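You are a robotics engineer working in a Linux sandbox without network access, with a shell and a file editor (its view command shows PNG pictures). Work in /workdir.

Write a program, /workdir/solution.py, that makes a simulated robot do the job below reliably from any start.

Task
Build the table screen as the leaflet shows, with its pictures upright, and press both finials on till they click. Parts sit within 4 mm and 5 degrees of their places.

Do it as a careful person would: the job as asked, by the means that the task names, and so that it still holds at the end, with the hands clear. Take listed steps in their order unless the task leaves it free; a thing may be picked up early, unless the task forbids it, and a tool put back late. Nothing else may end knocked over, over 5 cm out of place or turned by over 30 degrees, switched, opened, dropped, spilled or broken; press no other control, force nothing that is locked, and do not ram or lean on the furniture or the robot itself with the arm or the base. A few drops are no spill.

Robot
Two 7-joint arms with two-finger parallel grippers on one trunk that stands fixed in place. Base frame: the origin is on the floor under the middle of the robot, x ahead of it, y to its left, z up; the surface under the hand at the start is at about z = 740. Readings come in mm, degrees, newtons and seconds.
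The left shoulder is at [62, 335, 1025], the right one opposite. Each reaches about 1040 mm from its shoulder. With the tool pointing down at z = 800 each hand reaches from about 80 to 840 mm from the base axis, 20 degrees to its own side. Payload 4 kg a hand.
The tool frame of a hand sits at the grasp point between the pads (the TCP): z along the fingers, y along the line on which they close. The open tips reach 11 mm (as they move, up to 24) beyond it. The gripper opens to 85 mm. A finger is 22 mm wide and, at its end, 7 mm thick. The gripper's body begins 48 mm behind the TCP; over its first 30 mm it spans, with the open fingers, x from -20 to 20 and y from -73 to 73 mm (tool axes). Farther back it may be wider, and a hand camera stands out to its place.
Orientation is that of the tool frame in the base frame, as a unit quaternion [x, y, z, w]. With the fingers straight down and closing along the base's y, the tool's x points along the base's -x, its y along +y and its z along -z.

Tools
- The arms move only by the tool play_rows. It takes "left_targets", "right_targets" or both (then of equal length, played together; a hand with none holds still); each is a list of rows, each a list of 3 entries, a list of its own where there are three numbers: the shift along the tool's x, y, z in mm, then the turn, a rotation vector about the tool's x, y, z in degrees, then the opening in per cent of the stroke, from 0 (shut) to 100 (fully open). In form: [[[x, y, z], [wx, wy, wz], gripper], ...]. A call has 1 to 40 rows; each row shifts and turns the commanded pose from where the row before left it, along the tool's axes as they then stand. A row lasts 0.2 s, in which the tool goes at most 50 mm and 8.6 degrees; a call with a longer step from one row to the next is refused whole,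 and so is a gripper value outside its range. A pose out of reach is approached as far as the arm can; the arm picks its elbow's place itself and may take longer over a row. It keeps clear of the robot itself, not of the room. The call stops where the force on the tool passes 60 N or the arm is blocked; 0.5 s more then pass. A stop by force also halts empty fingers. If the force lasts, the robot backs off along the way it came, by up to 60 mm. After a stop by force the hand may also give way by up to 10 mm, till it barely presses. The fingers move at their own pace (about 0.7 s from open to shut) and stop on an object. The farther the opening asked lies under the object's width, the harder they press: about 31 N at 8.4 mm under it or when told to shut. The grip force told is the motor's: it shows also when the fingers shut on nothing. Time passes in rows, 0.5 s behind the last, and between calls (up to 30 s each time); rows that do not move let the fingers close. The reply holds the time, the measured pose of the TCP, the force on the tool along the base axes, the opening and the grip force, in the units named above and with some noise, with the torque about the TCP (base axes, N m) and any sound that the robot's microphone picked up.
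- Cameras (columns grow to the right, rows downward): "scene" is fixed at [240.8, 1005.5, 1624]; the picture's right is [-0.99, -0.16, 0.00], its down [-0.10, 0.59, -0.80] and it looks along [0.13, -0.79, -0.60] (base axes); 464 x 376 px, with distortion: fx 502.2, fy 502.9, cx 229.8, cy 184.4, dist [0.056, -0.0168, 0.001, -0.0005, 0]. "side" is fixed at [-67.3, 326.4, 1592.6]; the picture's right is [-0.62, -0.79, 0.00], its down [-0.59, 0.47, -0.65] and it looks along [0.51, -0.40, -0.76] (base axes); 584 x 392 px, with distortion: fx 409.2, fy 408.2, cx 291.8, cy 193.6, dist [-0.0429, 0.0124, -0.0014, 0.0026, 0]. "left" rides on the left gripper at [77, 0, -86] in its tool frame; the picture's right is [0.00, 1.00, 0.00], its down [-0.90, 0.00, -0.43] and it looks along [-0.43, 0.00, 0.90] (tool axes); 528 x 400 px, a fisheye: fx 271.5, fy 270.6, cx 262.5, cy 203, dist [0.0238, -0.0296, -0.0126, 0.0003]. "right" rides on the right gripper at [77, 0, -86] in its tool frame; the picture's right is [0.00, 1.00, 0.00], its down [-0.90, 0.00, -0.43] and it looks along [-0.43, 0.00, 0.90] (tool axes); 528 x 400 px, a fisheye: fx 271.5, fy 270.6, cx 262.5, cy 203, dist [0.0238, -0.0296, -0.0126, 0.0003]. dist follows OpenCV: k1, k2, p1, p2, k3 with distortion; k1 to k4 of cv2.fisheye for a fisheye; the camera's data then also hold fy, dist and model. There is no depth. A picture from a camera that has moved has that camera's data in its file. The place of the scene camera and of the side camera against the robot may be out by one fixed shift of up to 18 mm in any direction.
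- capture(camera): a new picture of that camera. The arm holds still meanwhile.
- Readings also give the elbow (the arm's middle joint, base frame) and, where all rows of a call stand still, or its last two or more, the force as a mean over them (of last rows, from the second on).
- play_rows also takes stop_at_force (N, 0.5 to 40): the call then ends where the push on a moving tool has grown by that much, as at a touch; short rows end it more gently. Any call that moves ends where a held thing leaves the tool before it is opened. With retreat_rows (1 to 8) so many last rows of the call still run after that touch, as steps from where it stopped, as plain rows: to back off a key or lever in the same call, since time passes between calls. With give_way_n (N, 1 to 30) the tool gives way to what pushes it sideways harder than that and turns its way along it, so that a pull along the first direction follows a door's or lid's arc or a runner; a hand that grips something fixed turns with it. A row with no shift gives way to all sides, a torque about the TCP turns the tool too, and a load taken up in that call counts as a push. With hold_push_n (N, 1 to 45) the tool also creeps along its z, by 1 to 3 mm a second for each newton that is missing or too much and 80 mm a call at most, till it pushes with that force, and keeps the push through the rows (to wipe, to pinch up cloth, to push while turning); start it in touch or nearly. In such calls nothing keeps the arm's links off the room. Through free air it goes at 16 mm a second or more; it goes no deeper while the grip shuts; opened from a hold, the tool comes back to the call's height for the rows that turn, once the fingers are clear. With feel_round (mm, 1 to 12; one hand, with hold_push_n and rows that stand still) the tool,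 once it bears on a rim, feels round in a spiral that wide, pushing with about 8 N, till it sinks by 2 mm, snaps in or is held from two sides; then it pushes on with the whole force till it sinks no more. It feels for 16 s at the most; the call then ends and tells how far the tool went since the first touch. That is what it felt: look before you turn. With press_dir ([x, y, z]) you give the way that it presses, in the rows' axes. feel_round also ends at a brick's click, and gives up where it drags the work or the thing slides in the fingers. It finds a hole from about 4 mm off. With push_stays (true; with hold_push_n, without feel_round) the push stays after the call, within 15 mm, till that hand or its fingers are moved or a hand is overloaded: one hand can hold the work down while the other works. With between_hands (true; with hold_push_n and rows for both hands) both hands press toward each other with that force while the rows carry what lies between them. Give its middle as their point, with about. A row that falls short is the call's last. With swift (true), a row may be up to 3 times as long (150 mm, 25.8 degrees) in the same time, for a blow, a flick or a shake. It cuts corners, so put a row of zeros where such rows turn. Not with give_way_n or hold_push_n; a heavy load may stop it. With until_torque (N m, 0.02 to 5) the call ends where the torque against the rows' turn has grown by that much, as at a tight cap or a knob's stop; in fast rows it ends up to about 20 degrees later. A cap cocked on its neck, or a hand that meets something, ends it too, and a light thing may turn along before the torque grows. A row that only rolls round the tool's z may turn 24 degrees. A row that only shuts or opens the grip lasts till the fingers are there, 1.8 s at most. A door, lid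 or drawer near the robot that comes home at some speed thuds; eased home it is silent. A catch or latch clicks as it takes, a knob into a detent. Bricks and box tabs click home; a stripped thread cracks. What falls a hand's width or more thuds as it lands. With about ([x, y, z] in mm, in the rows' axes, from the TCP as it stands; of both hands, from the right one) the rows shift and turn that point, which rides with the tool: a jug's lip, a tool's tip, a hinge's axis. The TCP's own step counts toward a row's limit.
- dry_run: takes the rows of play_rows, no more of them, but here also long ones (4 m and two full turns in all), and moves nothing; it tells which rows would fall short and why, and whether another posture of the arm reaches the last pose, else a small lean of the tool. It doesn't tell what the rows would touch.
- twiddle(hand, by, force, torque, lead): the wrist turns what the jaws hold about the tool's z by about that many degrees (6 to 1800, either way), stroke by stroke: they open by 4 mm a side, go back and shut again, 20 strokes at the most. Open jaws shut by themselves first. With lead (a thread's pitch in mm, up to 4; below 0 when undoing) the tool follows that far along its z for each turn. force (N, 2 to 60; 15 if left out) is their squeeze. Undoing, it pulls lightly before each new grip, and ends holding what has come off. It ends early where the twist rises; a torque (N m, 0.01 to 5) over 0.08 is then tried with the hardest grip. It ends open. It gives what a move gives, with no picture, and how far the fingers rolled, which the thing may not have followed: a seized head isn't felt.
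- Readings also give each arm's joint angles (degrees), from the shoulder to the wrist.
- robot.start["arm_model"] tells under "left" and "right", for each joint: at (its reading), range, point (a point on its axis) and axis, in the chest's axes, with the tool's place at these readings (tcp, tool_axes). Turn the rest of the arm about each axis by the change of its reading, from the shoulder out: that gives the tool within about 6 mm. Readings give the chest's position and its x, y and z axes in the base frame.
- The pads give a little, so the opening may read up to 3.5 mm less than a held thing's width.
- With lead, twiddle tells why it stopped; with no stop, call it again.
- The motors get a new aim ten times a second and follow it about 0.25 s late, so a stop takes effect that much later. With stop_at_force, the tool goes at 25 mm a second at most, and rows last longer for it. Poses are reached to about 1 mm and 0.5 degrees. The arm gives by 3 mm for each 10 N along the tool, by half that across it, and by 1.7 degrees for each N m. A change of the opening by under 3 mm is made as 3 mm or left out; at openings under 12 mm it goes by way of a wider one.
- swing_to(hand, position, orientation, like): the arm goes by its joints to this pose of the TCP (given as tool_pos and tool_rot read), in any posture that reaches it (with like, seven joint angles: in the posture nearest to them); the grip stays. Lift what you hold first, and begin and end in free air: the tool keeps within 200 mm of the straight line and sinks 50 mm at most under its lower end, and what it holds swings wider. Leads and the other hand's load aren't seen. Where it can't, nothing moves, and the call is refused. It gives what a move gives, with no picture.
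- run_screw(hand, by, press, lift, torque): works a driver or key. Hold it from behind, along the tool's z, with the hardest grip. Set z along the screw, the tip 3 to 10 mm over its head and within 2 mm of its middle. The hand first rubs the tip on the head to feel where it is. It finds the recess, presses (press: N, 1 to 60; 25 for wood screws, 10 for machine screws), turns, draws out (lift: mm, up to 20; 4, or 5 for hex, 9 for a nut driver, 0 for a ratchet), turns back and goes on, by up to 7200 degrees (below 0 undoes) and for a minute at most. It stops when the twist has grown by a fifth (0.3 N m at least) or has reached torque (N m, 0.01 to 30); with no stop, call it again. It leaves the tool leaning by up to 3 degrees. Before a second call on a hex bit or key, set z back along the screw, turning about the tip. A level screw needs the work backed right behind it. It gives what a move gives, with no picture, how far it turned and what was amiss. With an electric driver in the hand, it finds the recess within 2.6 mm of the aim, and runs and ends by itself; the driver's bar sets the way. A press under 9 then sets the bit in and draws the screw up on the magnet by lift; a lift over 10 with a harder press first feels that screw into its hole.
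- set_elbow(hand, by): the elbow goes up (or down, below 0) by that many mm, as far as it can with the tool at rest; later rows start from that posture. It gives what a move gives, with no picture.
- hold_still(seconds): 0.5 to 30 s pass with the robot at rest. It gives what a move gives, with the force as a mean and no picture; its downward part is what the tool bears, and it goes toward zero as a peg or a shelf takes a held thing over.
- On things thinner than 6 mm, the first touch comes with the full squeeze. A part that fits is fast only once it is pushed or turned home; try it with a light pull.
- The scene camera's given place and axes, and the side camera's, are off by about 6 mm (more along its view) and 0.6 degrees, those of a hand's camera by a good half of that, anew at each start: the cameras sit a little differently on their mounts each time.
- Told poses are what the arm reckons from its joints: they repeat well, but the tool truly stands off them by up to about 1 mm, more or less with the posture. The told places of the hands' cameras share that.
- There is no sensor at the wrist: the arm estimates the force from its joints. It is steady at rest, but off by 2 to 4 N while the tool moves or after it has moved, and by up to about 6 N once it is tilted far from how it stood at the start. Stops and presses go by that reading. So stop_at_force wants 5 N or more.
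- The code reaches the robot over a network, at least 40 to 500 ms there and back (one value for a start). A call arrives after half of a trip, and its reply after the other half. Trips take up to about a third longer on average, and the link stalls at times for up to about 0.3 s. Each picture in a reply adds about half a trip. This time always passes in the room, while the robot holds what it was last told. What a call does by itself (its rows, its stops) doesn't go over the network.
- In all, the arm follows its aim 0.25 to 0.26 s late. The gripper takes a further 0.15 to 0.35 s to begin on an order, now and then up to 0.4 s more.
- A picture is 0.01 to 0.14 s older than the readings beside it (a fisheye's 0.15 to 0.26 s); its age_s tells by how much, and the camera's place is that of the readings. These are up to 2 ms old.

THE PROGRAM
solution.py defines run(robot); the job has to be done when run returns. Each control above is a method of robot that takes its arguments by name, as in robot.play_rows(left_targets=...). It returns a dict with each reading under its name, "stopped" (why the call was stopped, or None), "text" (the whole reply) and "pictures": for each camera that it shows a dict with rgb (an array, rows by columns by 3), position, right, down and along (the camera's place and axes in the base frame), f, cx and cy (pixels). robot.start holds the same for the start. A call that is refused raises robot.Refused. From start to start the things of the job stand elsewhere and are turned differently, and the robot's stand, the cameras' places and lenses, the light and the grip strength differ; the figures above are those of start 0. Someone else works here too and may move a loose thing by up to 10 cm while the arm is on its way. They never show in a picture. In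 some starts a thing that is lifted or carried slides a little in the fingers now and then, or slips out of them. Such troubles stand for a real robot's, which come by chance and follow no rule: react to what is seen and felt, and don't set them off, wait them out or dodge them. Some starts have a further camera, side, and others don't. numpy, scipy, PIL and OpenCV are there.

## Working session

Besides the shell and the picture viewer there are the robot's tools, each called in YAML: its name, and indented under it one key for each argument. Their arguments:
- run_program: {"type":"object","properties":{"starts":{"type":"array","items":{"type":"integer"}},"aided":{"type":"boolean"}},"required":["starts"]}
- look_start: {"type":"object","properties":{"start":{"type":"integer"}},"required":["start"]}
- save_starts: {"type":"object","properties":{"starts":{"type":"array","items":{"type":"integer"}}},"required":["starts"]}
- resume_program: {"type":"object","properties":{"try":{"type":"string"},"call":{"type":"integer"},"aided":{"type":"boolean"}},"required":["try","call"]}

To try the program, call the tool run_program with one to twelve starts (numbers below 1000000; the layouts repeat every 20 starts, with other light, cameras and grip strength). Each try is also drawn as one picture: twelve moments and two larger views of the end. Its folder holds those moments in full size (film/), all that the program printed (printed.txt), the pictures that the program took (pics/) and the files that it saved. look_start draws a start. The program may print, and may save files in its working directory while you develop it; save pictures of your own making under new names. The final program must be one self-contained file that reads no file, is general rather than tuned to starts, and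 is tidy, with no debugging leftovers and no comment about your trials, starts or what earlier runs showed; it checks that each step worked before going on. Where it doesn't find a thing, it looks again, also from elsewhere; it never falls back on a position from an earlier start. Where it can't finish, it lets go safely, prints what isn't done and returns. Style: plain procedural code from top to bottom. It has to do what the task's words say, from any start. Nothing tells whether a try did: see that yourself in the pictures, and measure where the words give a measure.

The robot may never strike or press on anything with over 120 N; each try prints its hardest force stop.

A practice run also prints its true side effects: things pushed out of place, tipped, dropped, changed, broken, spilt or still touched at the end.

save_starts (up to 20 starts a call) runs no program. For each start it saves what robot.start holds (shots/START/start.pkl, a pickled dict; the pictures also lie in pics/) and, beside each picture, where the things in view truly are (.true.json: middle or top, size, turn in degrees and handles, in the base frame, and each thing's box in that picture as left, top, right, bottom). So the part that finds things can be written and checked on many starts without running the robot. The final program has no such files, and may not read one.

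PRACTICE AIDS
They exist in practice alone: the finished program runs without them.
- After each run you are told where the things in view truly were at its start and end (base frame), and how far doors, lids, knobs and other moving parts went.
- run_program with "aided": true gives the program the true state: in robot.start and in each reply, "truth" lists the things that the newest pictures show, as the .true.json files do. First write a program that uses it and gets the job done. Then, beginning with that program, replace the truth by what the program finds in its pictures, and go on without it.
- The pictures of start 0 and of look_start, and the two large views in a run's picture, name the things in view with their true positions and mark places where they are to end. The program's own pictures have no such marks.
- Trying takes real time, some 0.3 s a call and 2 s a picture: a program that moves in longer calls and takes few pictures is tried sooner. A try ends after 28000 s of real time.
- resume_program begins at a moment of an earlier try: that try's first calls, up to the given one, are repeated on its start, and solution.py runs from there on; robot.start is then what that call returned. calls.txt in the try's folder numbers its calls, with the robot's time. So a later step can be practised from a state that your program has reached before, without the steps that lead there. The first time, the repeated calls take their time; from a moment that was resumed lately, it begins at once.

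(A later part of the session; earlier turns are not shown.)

```bash
cd /workdir && cat > /tmp/t8.py <<'E'
import sys; sys.path.insert(0,'tools')
from dbg import *
m=module(); spy(m)
run,name,call=sys.argv[1],sys.argv[2],int(sys.argv[3])
R=Run(m,run); sn=[x for x in R.S if x[0]==name and x[1]<call][-1]
a=R.restore(sn); item=[x for x in a if isinstance(x,dict) and 'shape' in x][0]
bo=m.best_of
def best_of(views,it,g,fr):
    for p in g if len(g)<7 else []:
        sh=bo(views,it,[p],fr); print(round(sh,2),m.step_between(g[0],it['pose']))
    return bo(views,it,g,fr)
m.best_of=best_of
try: print(getattr(m,name)(R,*a))
except m.Trouble as e: print(e)
print(m.middle_of(item),R.true(item))
V=m.VIEWS
pack([draw(m,v,[item],m.scene+[w['gripper'] for w in V],3,crop=True) for v in V])
E
python3 /tmp/t8.py 017_start6 check_seat 365
```

```text
0.95 [-0.02 -6.42 -0.45 -3.15 -0.14 -0.06]
0.81 [-0.16  6.63 -0.23  3.99 -0.27 -0.16]
0.36 [-0.13  1.14 13.21  0.64  1.44 -0.19]
0.37 [ 0.13  0.86 23.21  0.35 -0.2  -0.02]
the plum panel does not sit in its place
[406.41  22.77 878.49] {'name': 'plum blossom panel', 'centre': [404.0, 25.0, 879.0], 'size': [152.0, 6.0, 104.0], 'yaw': -124.0, 'tilt': 0, 'foot_top_z': [827.0, 931.0]}
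```

View /workdir/v/a.png

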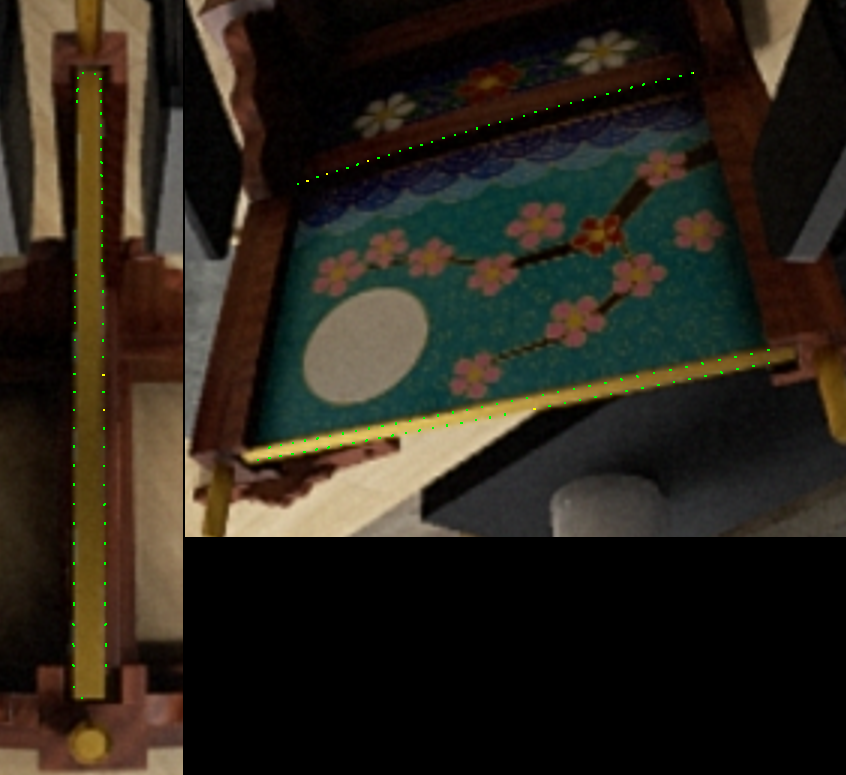

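```bash
cd /workdir && sed -i 's/crop=True) for v in V/crop=True,gain=float(os.environ.get("G",1))) for v in V/' /tmp/t8.py && cp /tmp/t8.py tools/t8.py && G=1.5 python3 tools/t8.py 017_start6 measure_in_hand 343
```

```text
0.87 [ 0.28  0.2   3.39  0.01 -0.36  0.01]
0.62 [ 0.24  0.13 -1.38  0.04 -0.35  0.01]
0.53 [  0.34   0.13 -11.95   0.12  -0.37   0.02]
0.45 [ -0.13  -0.2  -19.44  -0.07   0.09   0.13]
0.39 [  0.27  -0.   -26.37  -0.02  -0.22   0.19]
0.87 [ 0.27  0.11  3.43 -0.03 -0.35  0.04]
True
[ 403.54   23.88 1026.42] {'name': 'plum blossom panel', 'centre': [404.0, 24.0, 1023.0], 'size': [152.0, 6.0, 104.0], 'yaw': -124.0, 'tilt': 0, 'foot_top_z': [971.0, 1076.0]}
```

View /workdir/v/a.png

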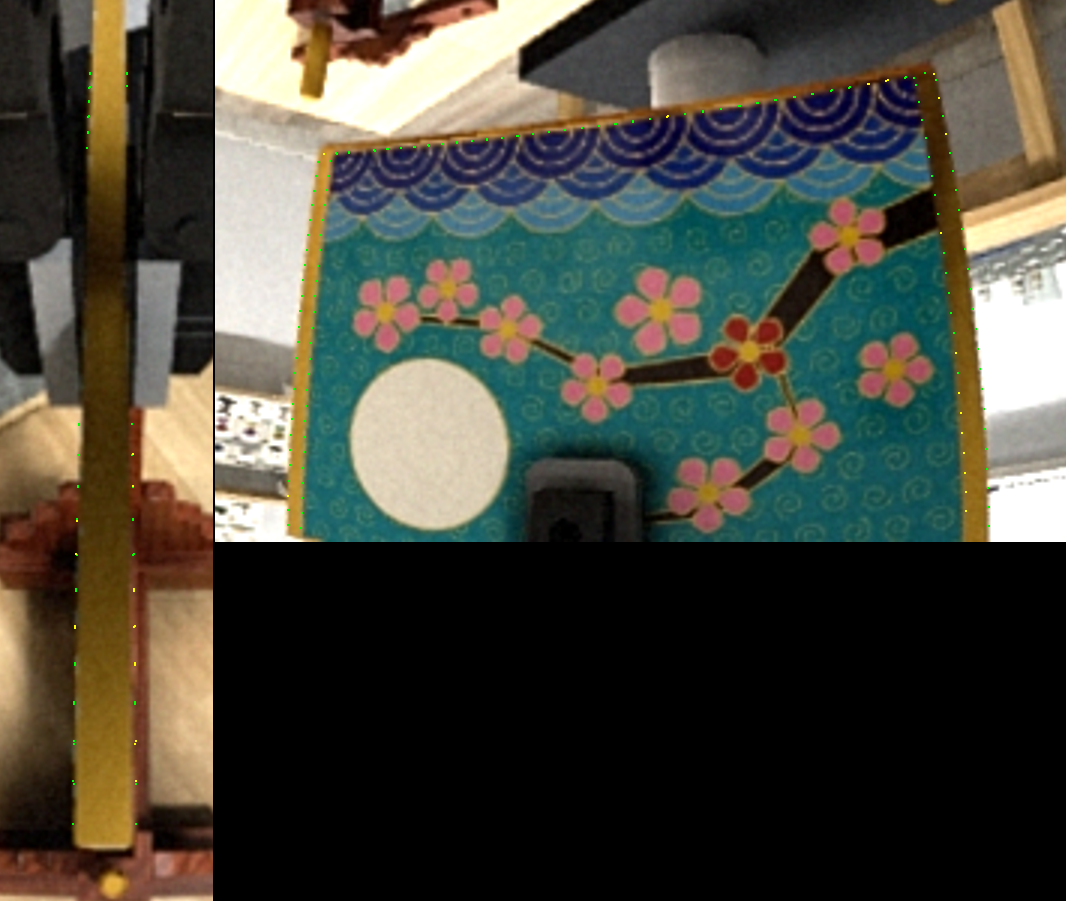

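```bash
cd /workdir && cat > /tmp/t9.py <<'E'
import sys; sys.path.insert(0,'tools')
from dbg import *
m=module(); spy(m); ims=[]
for run,kind,n in (('017_start6','plum panel',0),('017_start12','plum panel',0),('017_start6','narrow panel',0),('017_start12','narrow panel',0),('017_start4','narrow panel',0),('017_start5','narrow panel',0)):
    R=Run(m,run); S=[x for x in R.S if x[0]=='measure_in_hand' and x[3][0][x[2][1][1]]['kind']==kind]
    a=R.restore(S[n]); item=a[1]; m.measure_in_hand(R,*a); v=m.VIEWS[1]; H=104 if kind[0]=='p' else 40
    xs=np.arange(-84,84,.2); zs=np.arange(H+8,-8,-.2); side=np.sign(m.carry(m.inverse(item['pose']),v['pose'][:3,3])[1])
    X,Z=np.meshgrid(xs,zs); P=m.carry(item['pose'],np.dstack([X,np.full(X.shape,3*side),Z]))
    im=Image.fromarray(np.clip(m.sample(v['rgb'],m.project(v,P))*1.4,0,255).astype(np.uint8)); d=ImageDraw.Draw(im)
    for z in (0,H):
        for x in range(0,840,60): d.line([x,(H+8-z)*5,x+12,(H+8-z)*5],fill=(255,0,0))
    for x in (-76,-71.7,71.7,76):
        for z in range(0,600,60): d.line([(x+84)*5,z,(x+84)*5,z+12],fill=(255,0,0))
    print(run,kind,m.carry(m.inverse(item['pose']),v['pose'][:3,3]),m.middle_of(item)-R.true(item)['centre'],R.true(item)['foot_top_z'],item['pose'][2,3])
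    ims.append(im)
pack(ims,width=1700)
E
python3 /tmp/t9.py
```

```text
017_start6 plum panel [ -59.59 -165.7    64.18] [-0.46 -0.12  3.42] [971.0, 1076.0] 974.4222840529656
017_start12 plum panel [  74.08 -206.42   92.59] [-0.25 -0.72  1.16] [970.0, 1074.0] 971.1623873287834
017_start6 narrow panel [   0.11 -220.67   87.11] [-0.83  0.08  2.65] [970.0, 1010.0] 972.6480647327074
017_start12 narrow panel [  2.73 274.14 114.76] [-1.05 -1.34  3.48] [970.0, 1010.0] 973.4829903920609
017_start4 narrow panel [-157.39  185.47   32.08] [-0.53 -0.44  1.98] [971.0, 1012.0] 972.9851247589432
017_start5 narrow panel [ 75.75 207.84  86.71] [-2.17 -0.4   3.38] [970.0, 1010.0] 973.3768333602702
```

View /workdir/v/a.png

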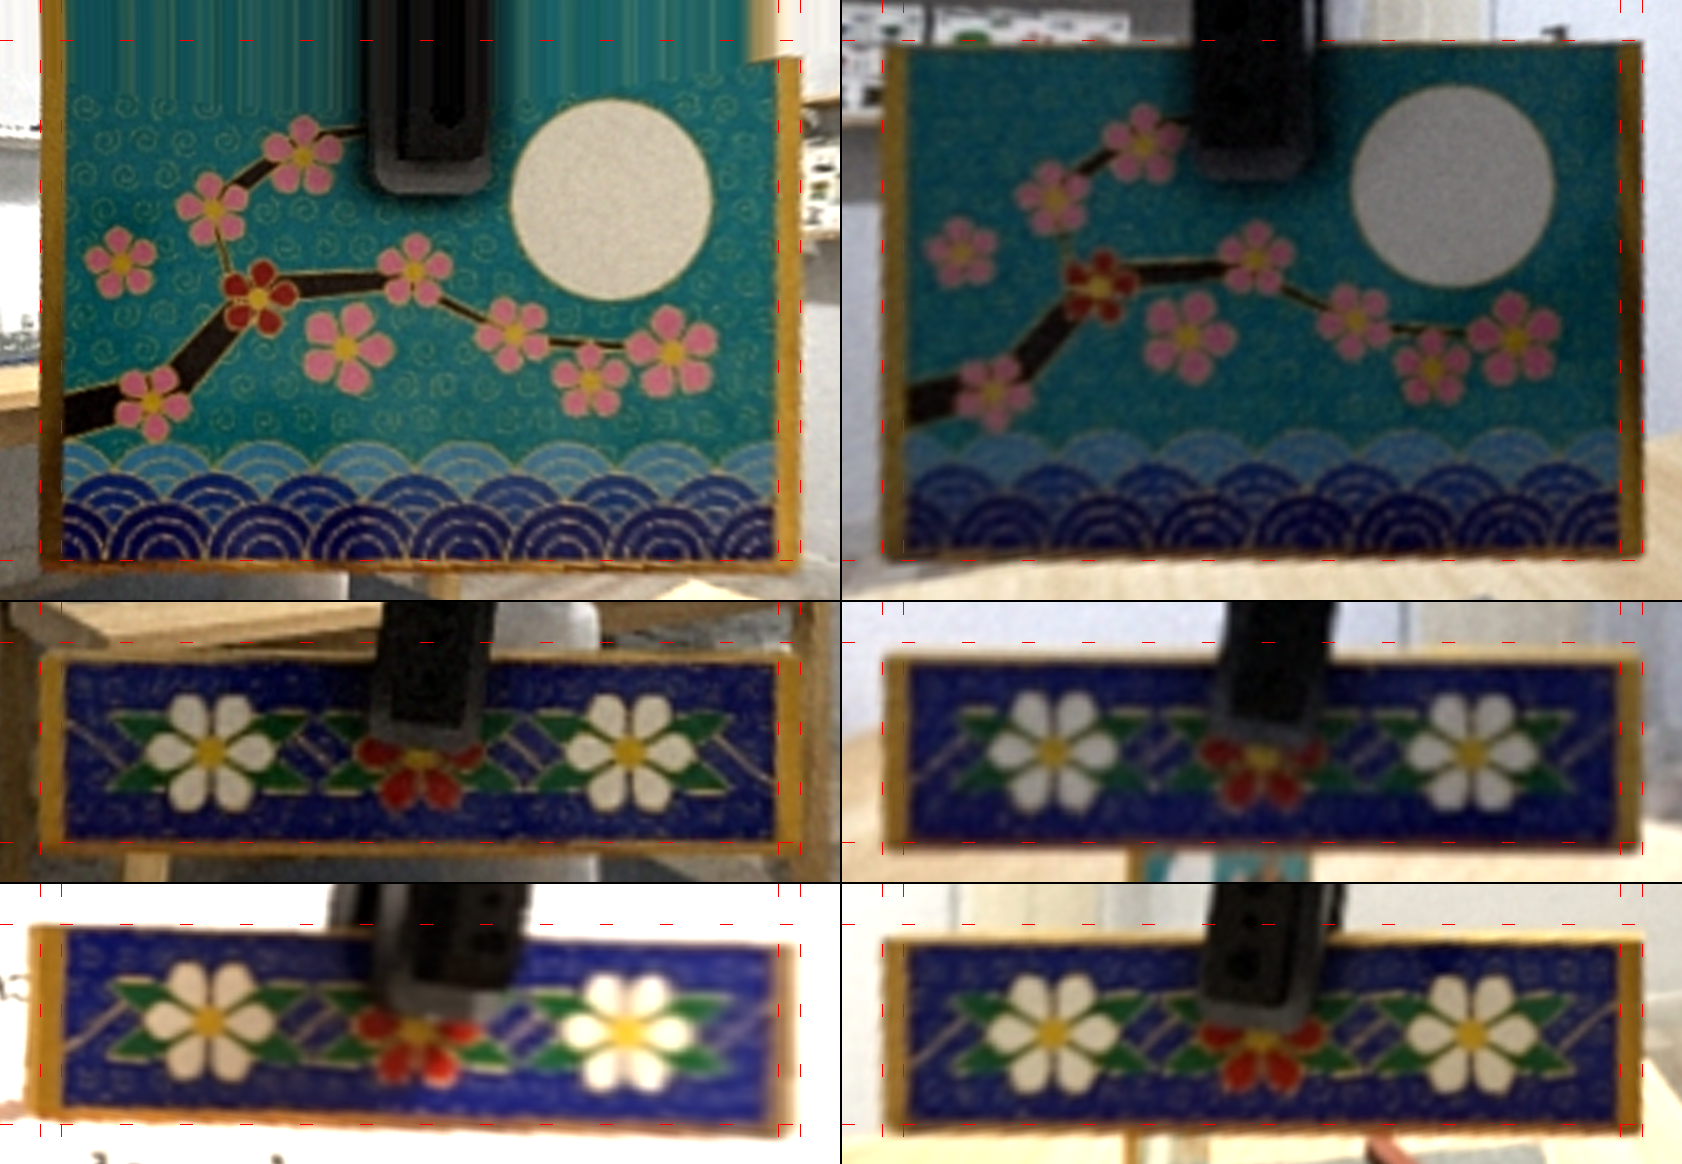

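```bash
cd /workdir && for s in 4 5 12; do echo == $s; grep -n "finial\|top rail\|LAID" runs/017_start$s/notes.txt | grep -v "survey\|fit_part TROUBLE the [pt]" | sed -e 's/: the force on the tool.*stopped//' -e 's/| base.*//' | cut -c1-170 | sed -n 1,32p; done
```

```text
== 4
60:[366 t720] close l top rail [1.91 1.2 ] 0.6 d [ 0.8  0.2  1.7  0.1  1.2 -0. ] E[ 0.3 -0.7 -0.9] y-0.1 t0.8/0 
61:[370 t727] grip l top rail 22.1 cost 1.0
62:[378 t748] meas l top rail 1.0 0.68 d [ 0.7  0.1  0.1  0.  -0.6 -0.2] E[ 0.   0.4 -1.1] y-0.5 t0.8/1 
63:[383 t754] meas l top rail 1.0 0.62 d [ 0.2  0.1 -2.  -0.1 -0.1  0.1] E[-0.1  0.6 -2.3] y-0.4 t0.2/0 
64:[388 t760] meas l top rail 1.0 0.56 d [-0.8  0.3 -2.5  0.1 -0.3  0.2] E[-0.6 -0.  -5.5] y-0.4 t0.9/1 
66:[392 t767] meas l top rail 1.0 0.52 d [-1.1  0.1 -0.7  0.9 -6.9  0. ] E[-0.2 -0.2 -6.3] y-0.3 t6.9/7 
67:[399 t779] check_seat TROUBLE the top rail does not sit in its place
68:[399 t779] seat_part TROUBLE the top rail does not sit in its place
71:[435 t896] around - finial 0.0 0.83 d [ -0.4  -1.   -6.9 128.  124.    0.2] E[-0.4  0.6 -0.1] y14.2 t122.9/124 
72:[435 t896] fit_part TROUBLE there is no way to take the finial
74:[471 t993] around - finial 0.0 0.59 d [ 0.   0.4  1.5 -0.1  0.   0. ] E[0.4 0.7 0.3] y-95.5 t89.0/88 
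75:[475 t1008] close r finial [1.4 0. ] 0.61 d [-0.   0.1 -1.4  0.  -0.  -0. ] E[-0.9  1.   0.3] y-95.5 t89.0/88 
76:[479 t1015] grip r finial 17.6 cost 0.0
77:[490 t1043] meas r finial 1.0 0.76 d [-1.7  0.1  2.2  0.  -1.2 -0. ] E[-1.8 -1.2 -1.4] y23.4 t1.2/1 
78:[495 t1049] meas r finial 1.0 0.74 d [ 0.3 -0.2 -0.2  0.   0.7 -0. ] E[-2.2 -1.1 -1.9] y-165.3 t0.8/0 
79:[500 t1055] meas r finial 1.0 0.78 d [-0.6 -0.1  1.2  0.  -1.4  0. ] E[-2.3 -1.4 -1. ] y27.9 t1.3/1 
81:[508 t1070] seat r finial 0.0 0.83 d [ 0.  -0.3 -1.5  0.3  1.2 -0.1] E[-2.3 -1.2 -2.5] y-43.2 t0.0/0 
82:[521 t1097] around - finial 0.0 0.88 d [-0.5  0.2 -0.1  0.5  2.1  1.4] E[-0.4  0.5 -0.1] y14.2 t122.9/124 
83:[521 t1097] fit_part TROUBLE there is no way to take the finial
85:[557 t1188] around - finial 0.0 0.87 d [-0.5  0.2 -0.1  0.3  1.3  0.9] E[-0.3  0.7 -0.1] y14.1 t122.9/124 
86:[557 t1188] fit_part TROUBLE there is no way to take the finial
88:[593 t1271] around - finial 0.0 0.89 d [-0.3  0.3 -0.3  0.4  1.7  1.2] E[-0.4  0.6 -0.1] y14.4 t122.9/124 
89:[593 t1271] fit_part TROUBLE there is no way to take the finial
91:[629 t1373] around - finial 0.0 0.89 d [-0.5  0.2 -0.2  0.2  0.9  0.6] E[-0.3  0.6 -0.1] y14.3 t122.9/124 
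92:[629 t1373] fit_part TROUBLE there is no way to take the finial
94:[665 t1466] around - finial 0.0 0.9 d [-0.5  0.3 -0.2  0.5  2.   1.3] E[-0.4  0.5 -0.1] y13.5 t122.9/124 
95:[665 t1466] fit_part TROUBLE there is no way to take the finial
97:[701 t1559] around - finial 0.0 0.88 d [-0.5  0.4 -0.3  0.4  1.9  1.2] E[-0.4  0.6 -0.1] y13.4 t122.9/124 
98:[701 t1559] fit_part TROUBLE there is no way to take the finial
100:[737 t1641] around - finial 0.0 0.88 d [-0.4  0.3 -0.4  0.4  1.5  1. ] E[-0.4  0.7 -0.1] y13.7 t122.9/124 
101:[737 t1641] fit_part TROUBLE there is no way to take the finial
103:[773 t1743] around - finial 0.0 0.87 d [-0.7  0.3 -0.2  0.6  2.6  1.8] E[-0.3  0.6 -0.1] y13.7 t122.9/124 
== 5
61:[381 t661] close l top rail [0.98 0.14] 0.77 d [-0.6 -0.7  0.2 -0.  -0.  -0.1] E[-0.9 -0.5  1.3] y-0.1 t16.6/19 
62:[385 t668] grip l top rail 23.6 cost 0.0
63:[392 t677] meas l top rail 1.0 0.61 d [ 0.2  0.4 -2.3 -0.   0.6 -0.1] E[-1.5  1.1 -0.3] y-0.5 t0.4/11 
64:[397 t683] meas l top rail 1.0 0.6 d [ 0.2 -0.2  0.8  0.  -0.1 -0.1] E[-1.3  0.6 -0. ] y-0.1 t0.2/11 
65:[402 t689] meas l top rail 1.0 0.6 d [-0.3 -0.1 -0.3 -0.  -0.   0. ] E[-1.2  0.4 -0.3] y-0.1 t0.1/11 
67:[406 t694] meas l top rail 1.0 0.6 d [-0.4  0.7  0.7  0.  -0.2  0.1] E[-0.8  0.5 -0.2] y-0.1 t0.4/9 
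68:[413 t704] seat l top rail 0.0 0.86 d [ 0.3  1.5 -0.3  0.3  0.  -0.1] E[-0.6  0.3  0.5] y-0.2 t0.0/0 
69:[423 t720] around - finial 0.0 0.67 d [   0.8    1.1   -4.    40.5 -148.    -2.2] E[-1.2  1.3  0.3] y-89.0 t89.0/89 
70:[423 t720] fit_part TROUBLE there is no way to take the finial
72:[459 t807] around - finial 0.0 0.54 d [   4.2    2.5    0.6 -160.3   19.8    0.8] E[-0.1  0.4  0.3] y-96.7 t89.0/88 
73:[463 t813] close r finial [inf inf] 0.42 d [ 0.  0.  0. -0.  0. -0.] E[-0.1  0.4  0.3] y-96.7 t89.0/88 
74:[472 t823] around - finial 0.0 0.54 d [ 0.   0.1  0.4 -3.6  1.   0.1] E[-0.5  0.5  0.3] y-93.0 t89.0/88 
75:[476 t829] close r finial [ 3.5  11.16] 0.5 d [  2.6  -0.8  -2.2   1.5 -11.1  -0. ] E[ 1.4 -0.5 -2.5] y-97.4 t78.7/88 
76:[480 t832] close r finial [3.41 1.58] 0.58 d [ 2.6 -0.3 -2.2 -0.1  1.6 -0. ] E[ 2.5 -1.8 -5.4] y-96.9 t80.2/88 
77:[480 t832] fit_part TROUBLE there is no way to take the finial
79:[516 t926] around - finial 0.0 0.58 d [   4.2    2.5    0.  -155.6  -40.2   -1.1] E[0.1 0.4 0.3] y-96.7 t89.0/88 
80:[516 t926] fit_part TROUBLE there is no way to take the finial
82:[552 t1045] around - finial 0.0 0.57 d [   4.7    2.5    0.6 -159.5   -0.     1.4] E[-0.   0.5  0.3] y-96.6 t89.0/88 
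83:[556 t1052] close r finial [ 4.45 10.04] 0.46 d [ 3.8  0.6 -2.2  1.4 -9.9 -0. ] E[ 1.4 -1.2 -3.6] y-98.0 t79.1/88 
84:[563 t1066] close r finial [5.78 2.78] 0.6 d [ 1.1  0.9  5.6  2.7 -0.  -0.5] E[-3.7  1.6 -3.6] y-100.8 t79.1/88 
85:[567 t1073] grip r finial 17.7 cost 86.5
86:[574 t1089] LAID DOWN
87:[583 t1104] around - finial 0.0 0.8 d [  0.6  -8.8  -1.  -29.    8.8  -2.7] E[-0.5  1.5  0.3] y95.0 t89.0/88 
88:[589 t1119] close r finial [1.81 0.19] 0.7 d [ 0.  -0.1  1.8  0.2  0.  -0. ] E[-2.3  1.9  0.3] y94.8 t89.0/88 
89:[593 t1125] grip r finial 17.7 cost 0.5
90:[602 t1141] meas r finial 1.0 0.79 d [ 0.8 -0.4  0.2 -0.   0.9  0.1] E[0.  1.2 0.7] y166.7 t0.8/1 
91:[607 t1146] meas r finial 1.0 0.76 d [-1.9  0.  -0.6 -0.1  2.5 -0. ] E[-0.1 -0.3 -0.5] y163.2 t2.4/2 
93:[613 t1152] meas r finial 1.0 0.72 d [ 0.2  0.3 -0.1  0.  -0.3  0.2] E[-0.  -0.3  0.2] y118.7 t0.0/4 
94:[618 t1157] meas r finial 1.0 0.69 d [-0.1 -0.3  0.8 -0.1  2.3  0.1] E[ 0.1 -0.5  0.8] y157.8 t2.4/4 
95:[622 t1163] meas r finial 1.0 0.63 d [ 0.4 -0.   0.1  0.   1.  -0. ] E[-0.4 -0.5  0.6] y-129.0 t0.4/5 
97:[630 t1175] seat r finial 0.0 0.63 d [-3.7  0.4  3.   0.2  0.9  0.4] E[-0.3 -0.1 -1. ] y141.5 t0.0/0 
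98:[641 t1192] around - finial 0.0 0.76 d [ 12.4  -0.8 -72.1  -7.4 -13.8  -1.1] E[-0.5  0.8  0.3] y-85.8 t89.0/88 
== 12
72:[438 t915] close l top rail [2.66 3.67] 0.7 d [ 0.   2.5 -1.  -3.3 -0.  -1.6] E[ 0.8 -0.4  1.8] y0.3 t93.7/90 
73:[442 t922] grip l top rail 11.9 cost 15.0
74:[459 t957] grip r top rail 22.4 cost 0.0
78:[475 t1004] meas r top rail 1.0 0.74 d [ 0.6 -1.2  0.2  0.2  0.1 -0.1] E[ 0.3 -0.   0. ] y-0.2 t0.2/3 
79:[480 t1011] meas r top rail 1.0 0.77 d [-0.2  0.1  0.  -0.2 -0.1 -0. ] E[ 0.2 -0.1  0.2] y0.2 t0.2/3 
80:[485 t1017] meas r top rail 1.0 0.78 d [ 0.1 -0.1 -0.  -0.1 -0.2  0.1] E[-0.2  0.1 -0.3] y-0.0 t0.1/3 
81:[492 t1029] seat r top rail 0.0 0.84 d [-0.3  1.1  1.   0.2  0.2  0.5] E[ 0.6 -1.2  0.9] y-0.0 t0.0/0 
82:[502 t1043] around - finial 0.0 0.81 d [-0.  -0.5 -0.3  3.4 -0.  -0.1] E[0.5 0.2 0.3] y-94.4 t89.0/88 
83:[506 t1050] close r finial [0.58 0.67] 0.79 d [-0.  -0.3 -0.5 -0.7 -0.   0. ] E[1.  0.4 0.3] y-93.8 t89.0/88 
84:[510 t1057] grip r finial 17.7 cost 0.0
85:[519 t1084] meas r finial 1.0 0.79 d [-1.9 -1.2  0.   0.   1.6  0. ] E[ 0.5 -1.8  0.2] y-156.6 t1.6/2 
86:[524 t1091] meas r finial 1.0 0.79 d [ 0.9 -0.  -0.2 -0.1  0.4  0. ] E[ 1.4 -1.1 -0.1] y-135.5 t0.3/4 
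87:[529 t1097] meas r finial 1.0 0.69 d [ 0.5  0.4  0.5 -0.1 -0.1  0. ] E[ 0.8 -1.1  0.1] y-132.4 t0.4/3 
89:[537 t1112] seat r finial 0.0 0.85 d [-2.3  0.5 -0.5  0.4  0.6 -0.6] E[ 0.7 -1.3 -1.1] y-164.5 t0.0/0 
90:[548 t1132] around - finial 0.0 0.64 d [ -1.    3.2  -0.1 -16.1  -4.3  -0. ] E[0.4 0.3 1.3] y-95.3 t84.9/88 
91:[552 t1146] close r finial [1.78 0.74] 0.8 d [-0.1 -1.2 -1.3  0.7  0.  -0.1] E[-0.3 -1.4  1.3] y-96.0 t84.9/88 
92:[556 t1154] grip r finial 17.7 cost 87.0
93:[561 t1175] LAID DOWN
94:[570 t1186] around - finial 0.0 0.86 d [ 0.  -0.4 -3.  30.   0.1  0. ] E[ 0.2 -0.1  1.5] y-95.6 t90.1/88 
95:[574 t1192] close r finial [0.79 1.18] 0.86 d [-0.  -0.2  0.8  1.2  0.   0. ] E[-0.6  0.3  1.5] y-96.8 t90.1/88 
96:[578 t1200] grip r finial 17.7 cost 0.0
100:[598 t1253] meas r finial 1.0 0.81 d [ 0.7 -0.8 -1.1 -0.  -0.1  0. ] E[ 1.6 -0.6 -0.3] y17.8 t0.1/3 
101:[603 t1260] meas r finial 1.0 0.74 d [ 0.9 -0.3  0.1 -0.   0.9  0. ] E[ 1.   0.6 -1.1] y-157.2 t0.8/3 
102:[608 t1266] meas r finial 1.0 0.76 d [-0.8  0.   0.7  0.  -2.2  0. ] E[ 1.1 -0.6  0.2] y18.6 t2.0/3 
104:[616 t1280] seat r finial 0.0 0.78 d [-1.6 -1.7 -0.3  0.3  1.  -0.2] E[ 2.  -1.5 -0.5] y-127.8 t0.0/0 
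```

```bash
cd /workdir && sed -n '98,116p' runs/017_start5/notes.txt | grep -v "survey" | sed -e 's/: the force on the tool.*stopped//' -e 's/| base.*//' | cut -c1-170; cat > tools/why.py <<'E'
import sys; sys.path.insert(0,'tools')
from dbg import *
m=module(); R=Run(m,sys.argv[1]); call=int(sys.argv[2])
sn=[x for x in R.S if x[1]>=call][0]; print(sn[0],sn[1]); R.restore(sn)
for it in m.of_kind(sys.argv[3] if len(sys.argv)>3 else 'finial'):
    if 'seat' in it: continue
    others=m.things_about(it)
    print(m.middle_of(it), it['pose'][:3,2], [(o['kind'],round(m.distance_between(o,it),1),m.carry(m.inverse(o['pose']),m.middle_of(it)),it['pose'][:3,2]@o['pose'][:3,:3]) for o in others if m.distance_between(o,it)<30 and o['kind']!='table'])
    n=0
    for cost,hand,g in m.ways_to_take(it):
        pose=m.grasp_pose(it,g)
        if pose[2,2]<-.5 and hand==m.hands_for(it)[0]:
            c=m.clearance(m.hand_at(pose,g['width']),others)
            if c>-1 and n<10:
                n+=1
                print(hand,cost,g['rough'],round(pose[2,2],2),round(c,1),np.array([round(min(m.clearance(m.hand_at(one,g['width']+sp),others) for one in m.way_in(pose)),1) for sp in (16,10,6)]), m.strain(hand,[m.way_in(pose)[-1],pose,m.shift(z=65)@pose],others))
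E
python3 tools/why.py 017_start4 521; python3 tools/why.py 017_start5 423;  python3 tools/why.py 017_start5 800
```

```text
[641 t1192] around - finial 0.0 0.76 d [ 12.4  -0.8 -72.1  -7.4 -13.8  -1.1] E[-0.5  0.8  0.3] y-85.8 t89.0/88 
[641 t1192] fit_part TROUBLE there is no way to take the finial
[678 t1282] around - finial 0.0 0.74 d [-0.5  0.9  0.4  2.   1.1  0. ] E[-1.1  1.6  0.3] y-83.0 t89.0/88 
[678 t1282] fit_part TROUBLE there is no way to take the finial
[714 t1369] around - finial 0.0 0.74 d [-0.5  0.8  0.2 -0.2 -0.1 -0. ] E[-1.2  1.8  0.3] y-82.9 t89.0/88 
[714 t1369] fit_part TROUBLE there is no way to take the finial
[750 t1481] around - finial 0.0 0.75 d [-0.7  1.1  0.7 -0.4 -0.3 -0. ] E[-1.1  1.6  0.3] y-82.6 t89.0/88 
[750 t1481] fit_part TROUBLE there is no way to take the finial
[786 t1569] around - finial 0.0 0.72 d [-0.2  1.4  0.2 -3.3  9.3  1.3] E[-1.3  1.2  0.8] y-82.0 t79.3/88 
[786 t1569] fit_part TROUBLE there is no way to take the finial
[822 t1658] around - finial 0.0 0.77 d [-0.5  1.1 -0.4 -1.  -0.6 -0.2] E[-1.4  1.1  0.8] y-81.9 t79.3/88 
[822 t1658] fit_part TROUBLE there is no way to take the finial
[858 t1745] around - finial 0.0 0.79 d [-0.4  0.8 -0.4  1.4  0.8  0.3] E[-1.3  1.3  0.8] y-81.2 t79.3/88 
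survey 521
[ 618.58 -213.46  750.86] [ 0.77 -0.33 -0.54] [('post board', np.float64(-0.8), array([131.08,  62.23,  10.86]), array([ 0.76, -0.35, -0.54]))]
survey 423
[ 514.97 -380.86  762.47] [ 0.96 -0.29 -0.05] [('post board', np.float64(4.3), array([ 29.79, -43.05,  22.47]), array([ 0.98, -0.17, -0.05]))]
right 0.0 False -1.0 5.7 [4.5 5.  5. ] 0.0
right 0.5 False -1.0 5.7 [4.5 5.  5. ] 1.0
right 1.0 False -1.0 5.8 [4.4 4.9 5. ] 0.0
right 1.0 False -0.95 3.0 [2.2 2.2 2.8] 0.0
right 1.0 False -0.98 4.1 [4.6 4.7 4.4] 0.0
right 1.5 False -1.0 5.8 [4.4 4.9 5. ] 1.0
right 1.5 False -0.95 3.0 [2.2 2.2 2.8] 1.0
right 1.5 False -0.98 4.1 [4.6 4.7 4.4] 0.0
right 2.0 False -0.95 3.6 [2.  2.2 3. ] 0.0
right 2.0 False -0.98 6.1 [5.  5.4 5.6] 0.0
[ 646.76 -313.66  749.25] [-0.23  0.97  0.02] [('post board', np.float64(19.5), array([152.15,  40.08,   9.25]), array([-0.35,  0.94,  0.02]))]
fit_part 813
[ 657.34 -384.64  749.77] [-0.14  0.97  0.19] []
```

```bash
cd /workdir && grep -n "slipped\|slid" runs/017_start{1,19}/notes.txt runs/012_start*/notes.txt | grep -v seat_part | cut -c1-170; cat tools/calls.py; n=$(grep -m1 slipped runs/017_start19/notes.txt | sed 's/\[\([0-9]*\).*/\1/'); python3 tools/calls.py runs/017_start19 $((n-6)) $((n+1)) 200;  n=$(grep -m1 slipped runs/017_start1/notes.txt | sed 's/\[\([0-9]*\).*/\1/'); python3 tools/calls.py runs/017_start1 $((n-6)) $((n+1)) 200; n=$(grep -m1 slipped runs/012_start3/notes.txt | sed 's/\[\([0-9]*\).*/\1/'); python3 tools/calls.py runs/012_start3 $((n-6)) $((n+1)) 200; cat tools/slides.py
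```

```text
runs/017_start1/notes.txt:27:[156 t310] fit_part TROUBLE the brace has slid in the fingers
runs/017_start1/notes.txt:56:[316 t608] fit_part TROUBLE the middle rail slipped out of the left hand
runs/017_start1/notes.txt:81:[478 t1009] fit_part TROUBLE the plum panel has slid in the fingers
runs/017_start1/notes.txt:95:[549 t1185] fit_part TROUBLE the plum panel has slid in the fingers
runs/017_start1/notes.txt:118:[664 t1441] fit_part TROUBLE the plum panel has slid in the fingers
runs/017_start1/notes.txt:125:[688 t1467] fit_part TROUBLE the plum panel has slid in the fingers
runs/017_start19/notes.txt:57:[341 t654] fit_part TROUBLE the plum panel slipped out of the left hand
runs/012_start0/notes.txt:88:[498 t953] fit_part TROUBLE the finial has slid in the fingers
runs/012_start0/notes.txt:98:[544 t1046] fit_part TROUBLE the finial has slid in the fingers
runs/012_start1/notes.txt:12:[74 t161] fit_part TROUBLE the brace has slid in the fingers
runs/012_start1/notes.txt:70:[391 t812] fit_part TROUBLE the top rail has slid in the fingers
runs/012_start1/notes.txt:86:[486 t1024] fit_part TROUBLE the top rail has slid in the fingers
runs/012_start17/notes.txt:63:[369 t837] fit_part TROUBLE the top rail has slid in the fingers
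runs/012_start17/notes.txt:86:[462 t1023] fit_part TROUBLE the finial has slid in the fingers
runs/012_start8/notes.txt:50:[231 t500] fit_part TROUBLE the brace has slid in the fingers
runs/012_start8/notes.txt:53:[240 t520] fit_part TROUBLE the brace has slid in the fingers
runs/012_start8/notes.txt:98:[500 t1063] fit_part TROUBLE the finial has slid in the fingers
import sys,pickle,numpy as np
np.set_printoptions(precision=1,suppress=True,linewidth=220)
L=pickle.load(open(sys.argv[1]+'/log.pkl','rb')); a=int(sys.argv[2]); b=int(sys.argv[3]) if len(sys.argv)>3 else len(L)
for i in range(a%len(L),min(b+1,len(L))):
    n,k,o=L[i]
    if not isinstance(o,dict): print(i,n,o); continue
    if n=='capture': print(i,'capture',k['camera']); continue
    h=k.get('hand') or ('left' if 'left_targets' in k else 'right' if 'right_targets' in k else None)
    if not h: print(i,n,o['time_s'],[(o[h+'_gripper_width'],o[h+'_ft_force']) for h in('left','right')]); continue
    rows=k.get(h+'_targets'); d=f"{len(rows)}r {np.sum([r[0] for r in rows],0)} {np.sum([r[1] for r in rows],0)} g{rows[-1][2]:.0f} {({x:v for x,v in k.items() if 'targets' not in x}) or ''}" if rows else np.array(k.get('like',0))
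    extra=[l for l in o['text'].split('\n') if not l.startswith(('time_s','left','right','chest')) and l.strip()]
    print(i,n[:5],h[0],o['time_s'],d,'->',np.array(o[h+'_tool_pos']),'F',np.array(o[h+'_ft_force']),'w',o[h+'_gripper_width'],o[h+'_grip_force'],'q',np.round(o[h+'_joint angles']).astype(int),str(extra)[:int(sys.argv[4]) if len(sys.argv)>4 else 160] if extra else '')
335 play_ l 641.6 2r [ 0.1 -0.9 10.2] [0. 0. 0.] g26  -> [590.7 278.3 904.5] F [-1.  -2.2  0.6] w 22.0 0.0 q [  6  37   1  80  -1  62 -98] 
336 play_ l 643.6 5r [ 0.  0. 35.] [0. 0. 0.] g26 {'stop_at_force': 10} -> [590.6 278.  869.3] F [-0.4 -1.2  0.3] w 22.0 0.1 q [  6  40   0  83   0  57 -98] 
337 play_ l 645.7 7r [ 0.  0. 20.] [0. 0. 0.] g26 {'stop_at_force': 8} -> [590.5 278.  848.8] F [-0.1 -1.2  0.8] w 22.0 0.0 q [  6  41   0  84   0  54 -98] 
338 play_ l 646.9 1r [0 0 0] [0 0 0] g0  -> [590.4 277.8 850. ] F [-0.5 -1.1  0.4] w 5.6 24.4 q [  6  41   0  84   0  54 -98] 
339 play_ l 649.7 11r [  0.   0. -55.] [0. 0. 0.] g0 {'stop_at_force': 20} -> [590.6 278.2 904.3] F [-0.2 -2.  -3.6] w 5.6 24.6 q [  6  37   1  80   0  62 -98] 
340 play_ l 652.1 8r [   0.    0. -210.] [0. 0. 0.] g0  -> [ 590.6  277.9 1113.9] F [-0.3 -0.7 -3.1] w 5.6 24.7 q [  7  32   2  51  -1  98 -97] 
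341 swing l 653.8 [53.3 34.4  0.  46.  -0.  99.5  6.1] -> [ 588.6  255.6 1114.6] F [-0.4 -1.9  0.5] w 0.0 19.3 q [  7  32  -2  50   1  98 -94] ['heard: thud', 'stopped (left hand): the held thing left the tool; the commanded pose is now the measured one']
342 play_ l 655.4 1r [0 0 0] [0 0 0] g100  -> [ 588.8  256.8 1114.7] F [-0.7 -1.7 -0.3] w 85.2 0.0 q [  7  32  -1  51   1  97 -94] 
310 hold_still 599.7 [(32.8, [0.7, 0.5, 2.4]), (84.8, [0.4, 1.8, 0.9])]
311 capture left
312 play_ l 601.0 2r [ 0.5  0.4 10.2] [0.  0.  0.1] g38  -> [398.  383.6 831.7] F [ 0.5 -0.1  2.5] w 32.8 0.0 q [-17  26  -1 121 -12  36 122] 
313 play_ l 603.1 5r [ 0.   0.1 35. ] [0. 0. 0.] g38 {'stop_at_force': 10} -> [397.7 378.1 797. ] F [1.2 0.1 2.5] w 32.8 0.1 q [-17  31  -2 123 -13  30 122] 
314 play_ l 605.2 7r [ 0.  0. 20.] [0. 0. 0.] g38 {'stop_at_force': 8} -> [397.  375.7 777.8] F [ 1.  -0.4  2.8] w 32.8 0.1 q [-17  34  -3 124 -13  26 123] 
315 play_ l 606.6 1r [0 0 0] [0 0 0] g0  -> [397.1 375.7 776.7] F [1.2 0.  2.7] w 16.8 33.5 q [-17  34  -3 124 -13  26 123] 
316 play_ l 608.4 12r [  7.7  -0.1 -54.5] [0. 0. 0.] g0 {'stop_at_force': 20} -> [397.6 375.6 802.7] F [0.5 1.5 0.2] w 0.0 26.7 q [-17  30  -3 123 -12  30 121] ['stopped in row 6 (left hand): the held thing left the tool; the commanded pose is now the measured one']
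317 swing l 612.1 [-22.2  11.8   0.   83.1   0.   85.  102.3] -> [ 430.2  480.8 1100.7] F [ 0.6 -0.1 -0.1] w 0.0 27.5 q [-20  12   3  83  -1  85 103] 
import sys,pickle,numpy as np
from scipy.spatial.transform import Rotation as R
np.set_printoptions(precision=1,suppress=True,linewidth=220)
for d in sys.argv[1:]:
    L=pickle.load(open(d+'/log.pkl','rb'))
    print('==',d)
    last={}
    for i,(n,k,o) in enumerate(L):
        if not isinstance(o,dict) or n=='capture' or not o.get('truth'): continue
        for h in('left','right'):
            if o[h+'_grip_force']<10: last.pop(h,None); continue
            p=np.array(o[h+'_tool_pos']); r=R.from_quat(o[h+'_tool_rot']).as_matrix()
            T=[t for t in o['truth'] if t['name'] not in('screen base','screen leaflet','post board','panel board')]
            if h in last: T=[t for t in T if t['name']==last[h][0]]
            if not T: continue
            t=min(T,key=lambda t:np.linalg.norm(r.T@(np.array(t['centre'])-p)-last[h][1]) if h in last else np.linalg.norm((np.array(t['centre'])-p)*[1,1,.2]))
            loc=r.T@(np.array(t['centre'])-p)
            if h in last and np.linalg.norm(loc-last[h][1])>2.5: print(i,n[:5],h[0],t['name'],last[h][1],'->',loc,'tilt',last[h][2],t['tilt'],'grip',o[h+'_grip_force'],'w',o[h+'_gripper_width'],'stop' if o.get('stopped') else '')
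            last[h]=(t['name'],loc,t['tilt'])grep: runs/012_start3/notes.txt: No such file or directory
Traceback (most recent call last):
  File "/workdir/tools/calls.py", line 3, in <module>
    L=pickle.load(open(sys.argv[1]+'/log.pkl','rb')); a=int(sys.argv[2]); b=int(sys.argv[3]) if len(sys.argv)>3 else len(L)
                  ~~~~^^^^^^^^^^^^^^^^^^^^^^^^^^^^^
FileNotFoundError: [Errno 2] No such file or directory: 'runs/012_start3/log.pkl'
```

```bash
cd /workdir && ls runs; ls runs/012_start0 | head; python3 tools/slides.py runs/017_start* runs/012_start* 2>&1 | grep -v "stop$" | cut -c1-150 | head -70
```

```text
002_start4
003_start0
004_start0
005_start0
006_start0
007_start0
008_start0
008_start3
009_start1
009_start10
009_start11
009_start12
009_start13
009_start2
009_start4
009_start5
009_start6
009_start7
009_start8
009_start9
010_start14
010_start15
010_start16
010_start17
010_start18
010_start19
011_start2
011_start3
011_start8
011_start9
012_start0
012_start1
012_start10
012_start12
012_start13
012_start17
012_start19
012_start4
012_start5
012_start6
012_start7
012_start8
013_start12
014_start12
015_start12
016_start1
016_start12
016_start19
016_start4
016_start5
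016_start6
017_start1
017_start12
017_start19
017_start4
017_start5
017_start6
calls.txt
film
film.png
log.pkl
notes.txt
pics
printed.txt
snaps.pkl
solution.py
== runs/017_start1
146 play_ r carved brace [11.2  0.6 23.4] -> [12.2  1.  46.8] tilt 0 2 grip 33.0 w 10.0 
317 swing l middle rail [-3.9  0.3 46.6] -> [100.4  53.  344.5] tilt 0 0 grip 27.5 w 0.0 
403 swing l plum blossom panel [-0.1 -0.  48.7] -> [ 0.5  0.2 53.6] tilt 0 0 grip 32.0 w 5.6 
616 play_ l plum blossom panel [-33.2  -0.6  48.8] -> [-31.1  -0.2  51.5] tilt 0 4 grip 32.5 w 5.6 
652 play_ l plum blossom panel [-34.2   0.3  47.6] -> [-33.   -0.2  51. ] tilt 6 3 grip 32.4 w 5.6 
== runs/017_start12
== runs/017_start19
263 play_ l narrow panel [-1.9  0.4 28.4] -> [-2.3  0.5 33.2] tilt 0 0 grip 24.4 w 5.6 
== runs/017_start4
71 swing r carved brace [-9.6 -0.9 24.6] -> [-9.3  0.9 22.9] tilt 0 0 grip 29.9 w 9.9 
107 swing r carved brace [-10.   -0.   24.4] -> [-11.9  -1.2  23.2] tilt 0 0 grip 30.0 w 9.9 
== runs/017_start5
623 play_ r brass finial [ 4.7 -0.1 17.6] -> [ 0.1 -0.3 17. ] tilt 5 1 grip 35.8 w 17.7 
== runs/017_start6
== runs/012_start0
== runs/012_start1
68 play_ r carved brace [-10.5  -0.7  21.6] -> [-11.3  -0.2  29.7] tilt 0 1 grip 33.5 w 10.0 
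69 swing r carved brace [-11.3  -0.2  29.7] -> [-9.   0.4 33.5] tilt 1 0 grip 34.0 w 10.0 
371 play_ l top rail [1.1 0.  9.2] -> [ 0.4 -0.2 13.2] tilt 0 0 grip 34.0 w 22.0 
409 swing l top rail [ 1.4 -0.4 12.7] -> [ 0.3  0.4 15.4] tilt 12 4 grip 33.4 w 22.0 
== runs/012_start10
== runs/012_start12
== runs/012_start13
== runs/012_start17
== runs/012_start19
74 play_ r carved brace [-7.2  0.7 22.4] -> [-7.6  0.4 27.3] tilt 1 1 grip 25.6 w 10.0 
128 swing r carved brace [11.2 -0.1 22.5] -> [11.2 -0.5 29.4] tilt 0 6 grip 25.7 w 10.0 
160 play_ r grooved post [-0.   0.1 74.9] -> [-0.2 -0.2 95.4] tilt 0 0 grip 25.1 w 20.0 
313 play_ r grooved post [-1.8  0.1 95. ] -> [-1.6  6.1 96.1] tilt 1 5 grip 26.3 w 20.4 
== runs/012_start4
428 swing r brass finial [-11.4   1.5  22.9] -> [-10.5  -0.9  23.9] tilt 178 126 grip 29.5 w 17.9 
== runs/012_start5
== runs/012_start6
== runs/012_start7
== runs/012_start8
```

```bash
cd /workdir && python3 tools/calls.py runs/017_start4 379 397 100 | cut -c1-190; python3 tools/t8.py 017_start4 measure_in_hand 388
```

```text
379 play_ l 750.0 1r [ 0.1 -1.4  0. ] [ 0.  -0.6  0.1] g0 {'stop_at_force': 10} -> [ 475.6  102.3 1022.1] F [-0.9  0.5 -0.2] w 22.1 29.6 q [  29   24    1   81   -1   75 -106] 
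380 play_ l 753.0 11r [ 0.3  0.1 31.5] [0. 0. 0.] g0 {'stop_at_force': 8} -> [476.  101.7 990.7] F [ 1.5 -1.1 -2. ] w 22.1 29.8 q [  29   25    1   85   -1   70 -106] 
381 hold_still 754.2 [(22.1, [1.6, -1.0, -1.9]), (85.1, [3.4, -4.8, -0.5])]
382 capture left
383 capture right
384 play_ l 756.6 1r [-0.3 -0.6 -2.7] [ 0.  -0.1 -1.5] g0 {'stop_at_force': 10} -> [475.3 101.3 993.6] F [ 1.  -0.2 -2.2] w 22.1 29.8 q [  29   25    1   85   -1   70 -108] 
385 play_ l 759.1 9r [ 0.2  0.1 12. ] [0.  0.  0.1] g0 {'stop_at_force': 7} -> [476.  101.7 983.5] F [ 1.1 -1.2  2.2] w 22.1 29.7 q [  30   25    1   86   -1   69 -109] 
386 hold_still 760.3 [(22.1, [1.2, -1.0, 2.2]), (85.1, [3.4, -4.8, -0.6])]
387 capture left
388 capture right
389 play_ l 765.7 8r [ 3.3  2.7 14.8] [ 0.  -0.3  1.7] g0 {'stop_at_force': 8} -> [477.6 102.9 973. ] F [ 2.1  0.7 -1.8] w 22.1 29.4 q [  28   26    1   87   -1   66 -106] ["stopped in row 8
390 hold_still 766.9 [(22.1, [2.0, 0.7, -1.6]), (85.1, [3.3, -4.7, -0.6])]
391 capture left
392 capture right
393 play_ l 771.1 4r [3.9 0.8 5. ] [-0.1 -7.2  0.4] g0 {'stop_at_force': 14} -> [478.7 106.3 968.1] F [ 1.7 -1.2 -1. ] w 22.1 30.0 q [ 22  25  -1  90  -8  63 -98] 
394 play_ l 772.5 1r [0 0 0] [0 0 0] g40  -> [478.6 106.5 968.2] F [ 1.7 -1.  -0.3] w 33.9 0.0 q [ 22  25  -1  90  -8  64 -98] 
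395 play_ l 774.0 4r [ -1.7   0.  -11.9] [0. 0. 0.] g40  -> [479.2 106.8 979.6] F [ 2.7 -1.  -3.1] w 33.9 0.1 q [ 22  24  -1  88  -8  65 -98] 
396 play_ l 777.4 9r [  0.   0. -65.] [0. 0. 0.] g40 {'stop_at_force': 10} -> [ 480.7  115.8 1044.5] F [ 1.6 -0.3 -1.4] w 33.9 0.0 q [ 21  21   0  81  -8  76 -99] 
397 hold_still 778.6 [(33.9, [1.6, -0.3, -1.5]), (85.1, [3.6, -4.8, -0.4])]
0.56 [-0.48  0.16 -1.87 -0.08 -0.31  0.01]
0.57 [-0.35  0.16 -1.88 -0.03 -0.36  0.1 ]
0.27 [  0.53   0.56 -13.9    0.31  -1.44   0.41]
0.16 [  0.12   0.12 -17.29   0.08   1.24   0.12]
0.2 [  1.46   0.49 -18.63   0.29  -2.75   0.42]
0.58 [-0.47  0.17 -1.83 -0.12 -0.32  0.05]
True
[475.43 102.   967.51] {'name': 'top rail', 'centre': [476.0, 102.0, 973.0], 'size': [206.0, 22.0, 36.0], 'yaw': 81.0, 'tilt': 1, 'foot_top_z': [953.0, 992.0]}
```

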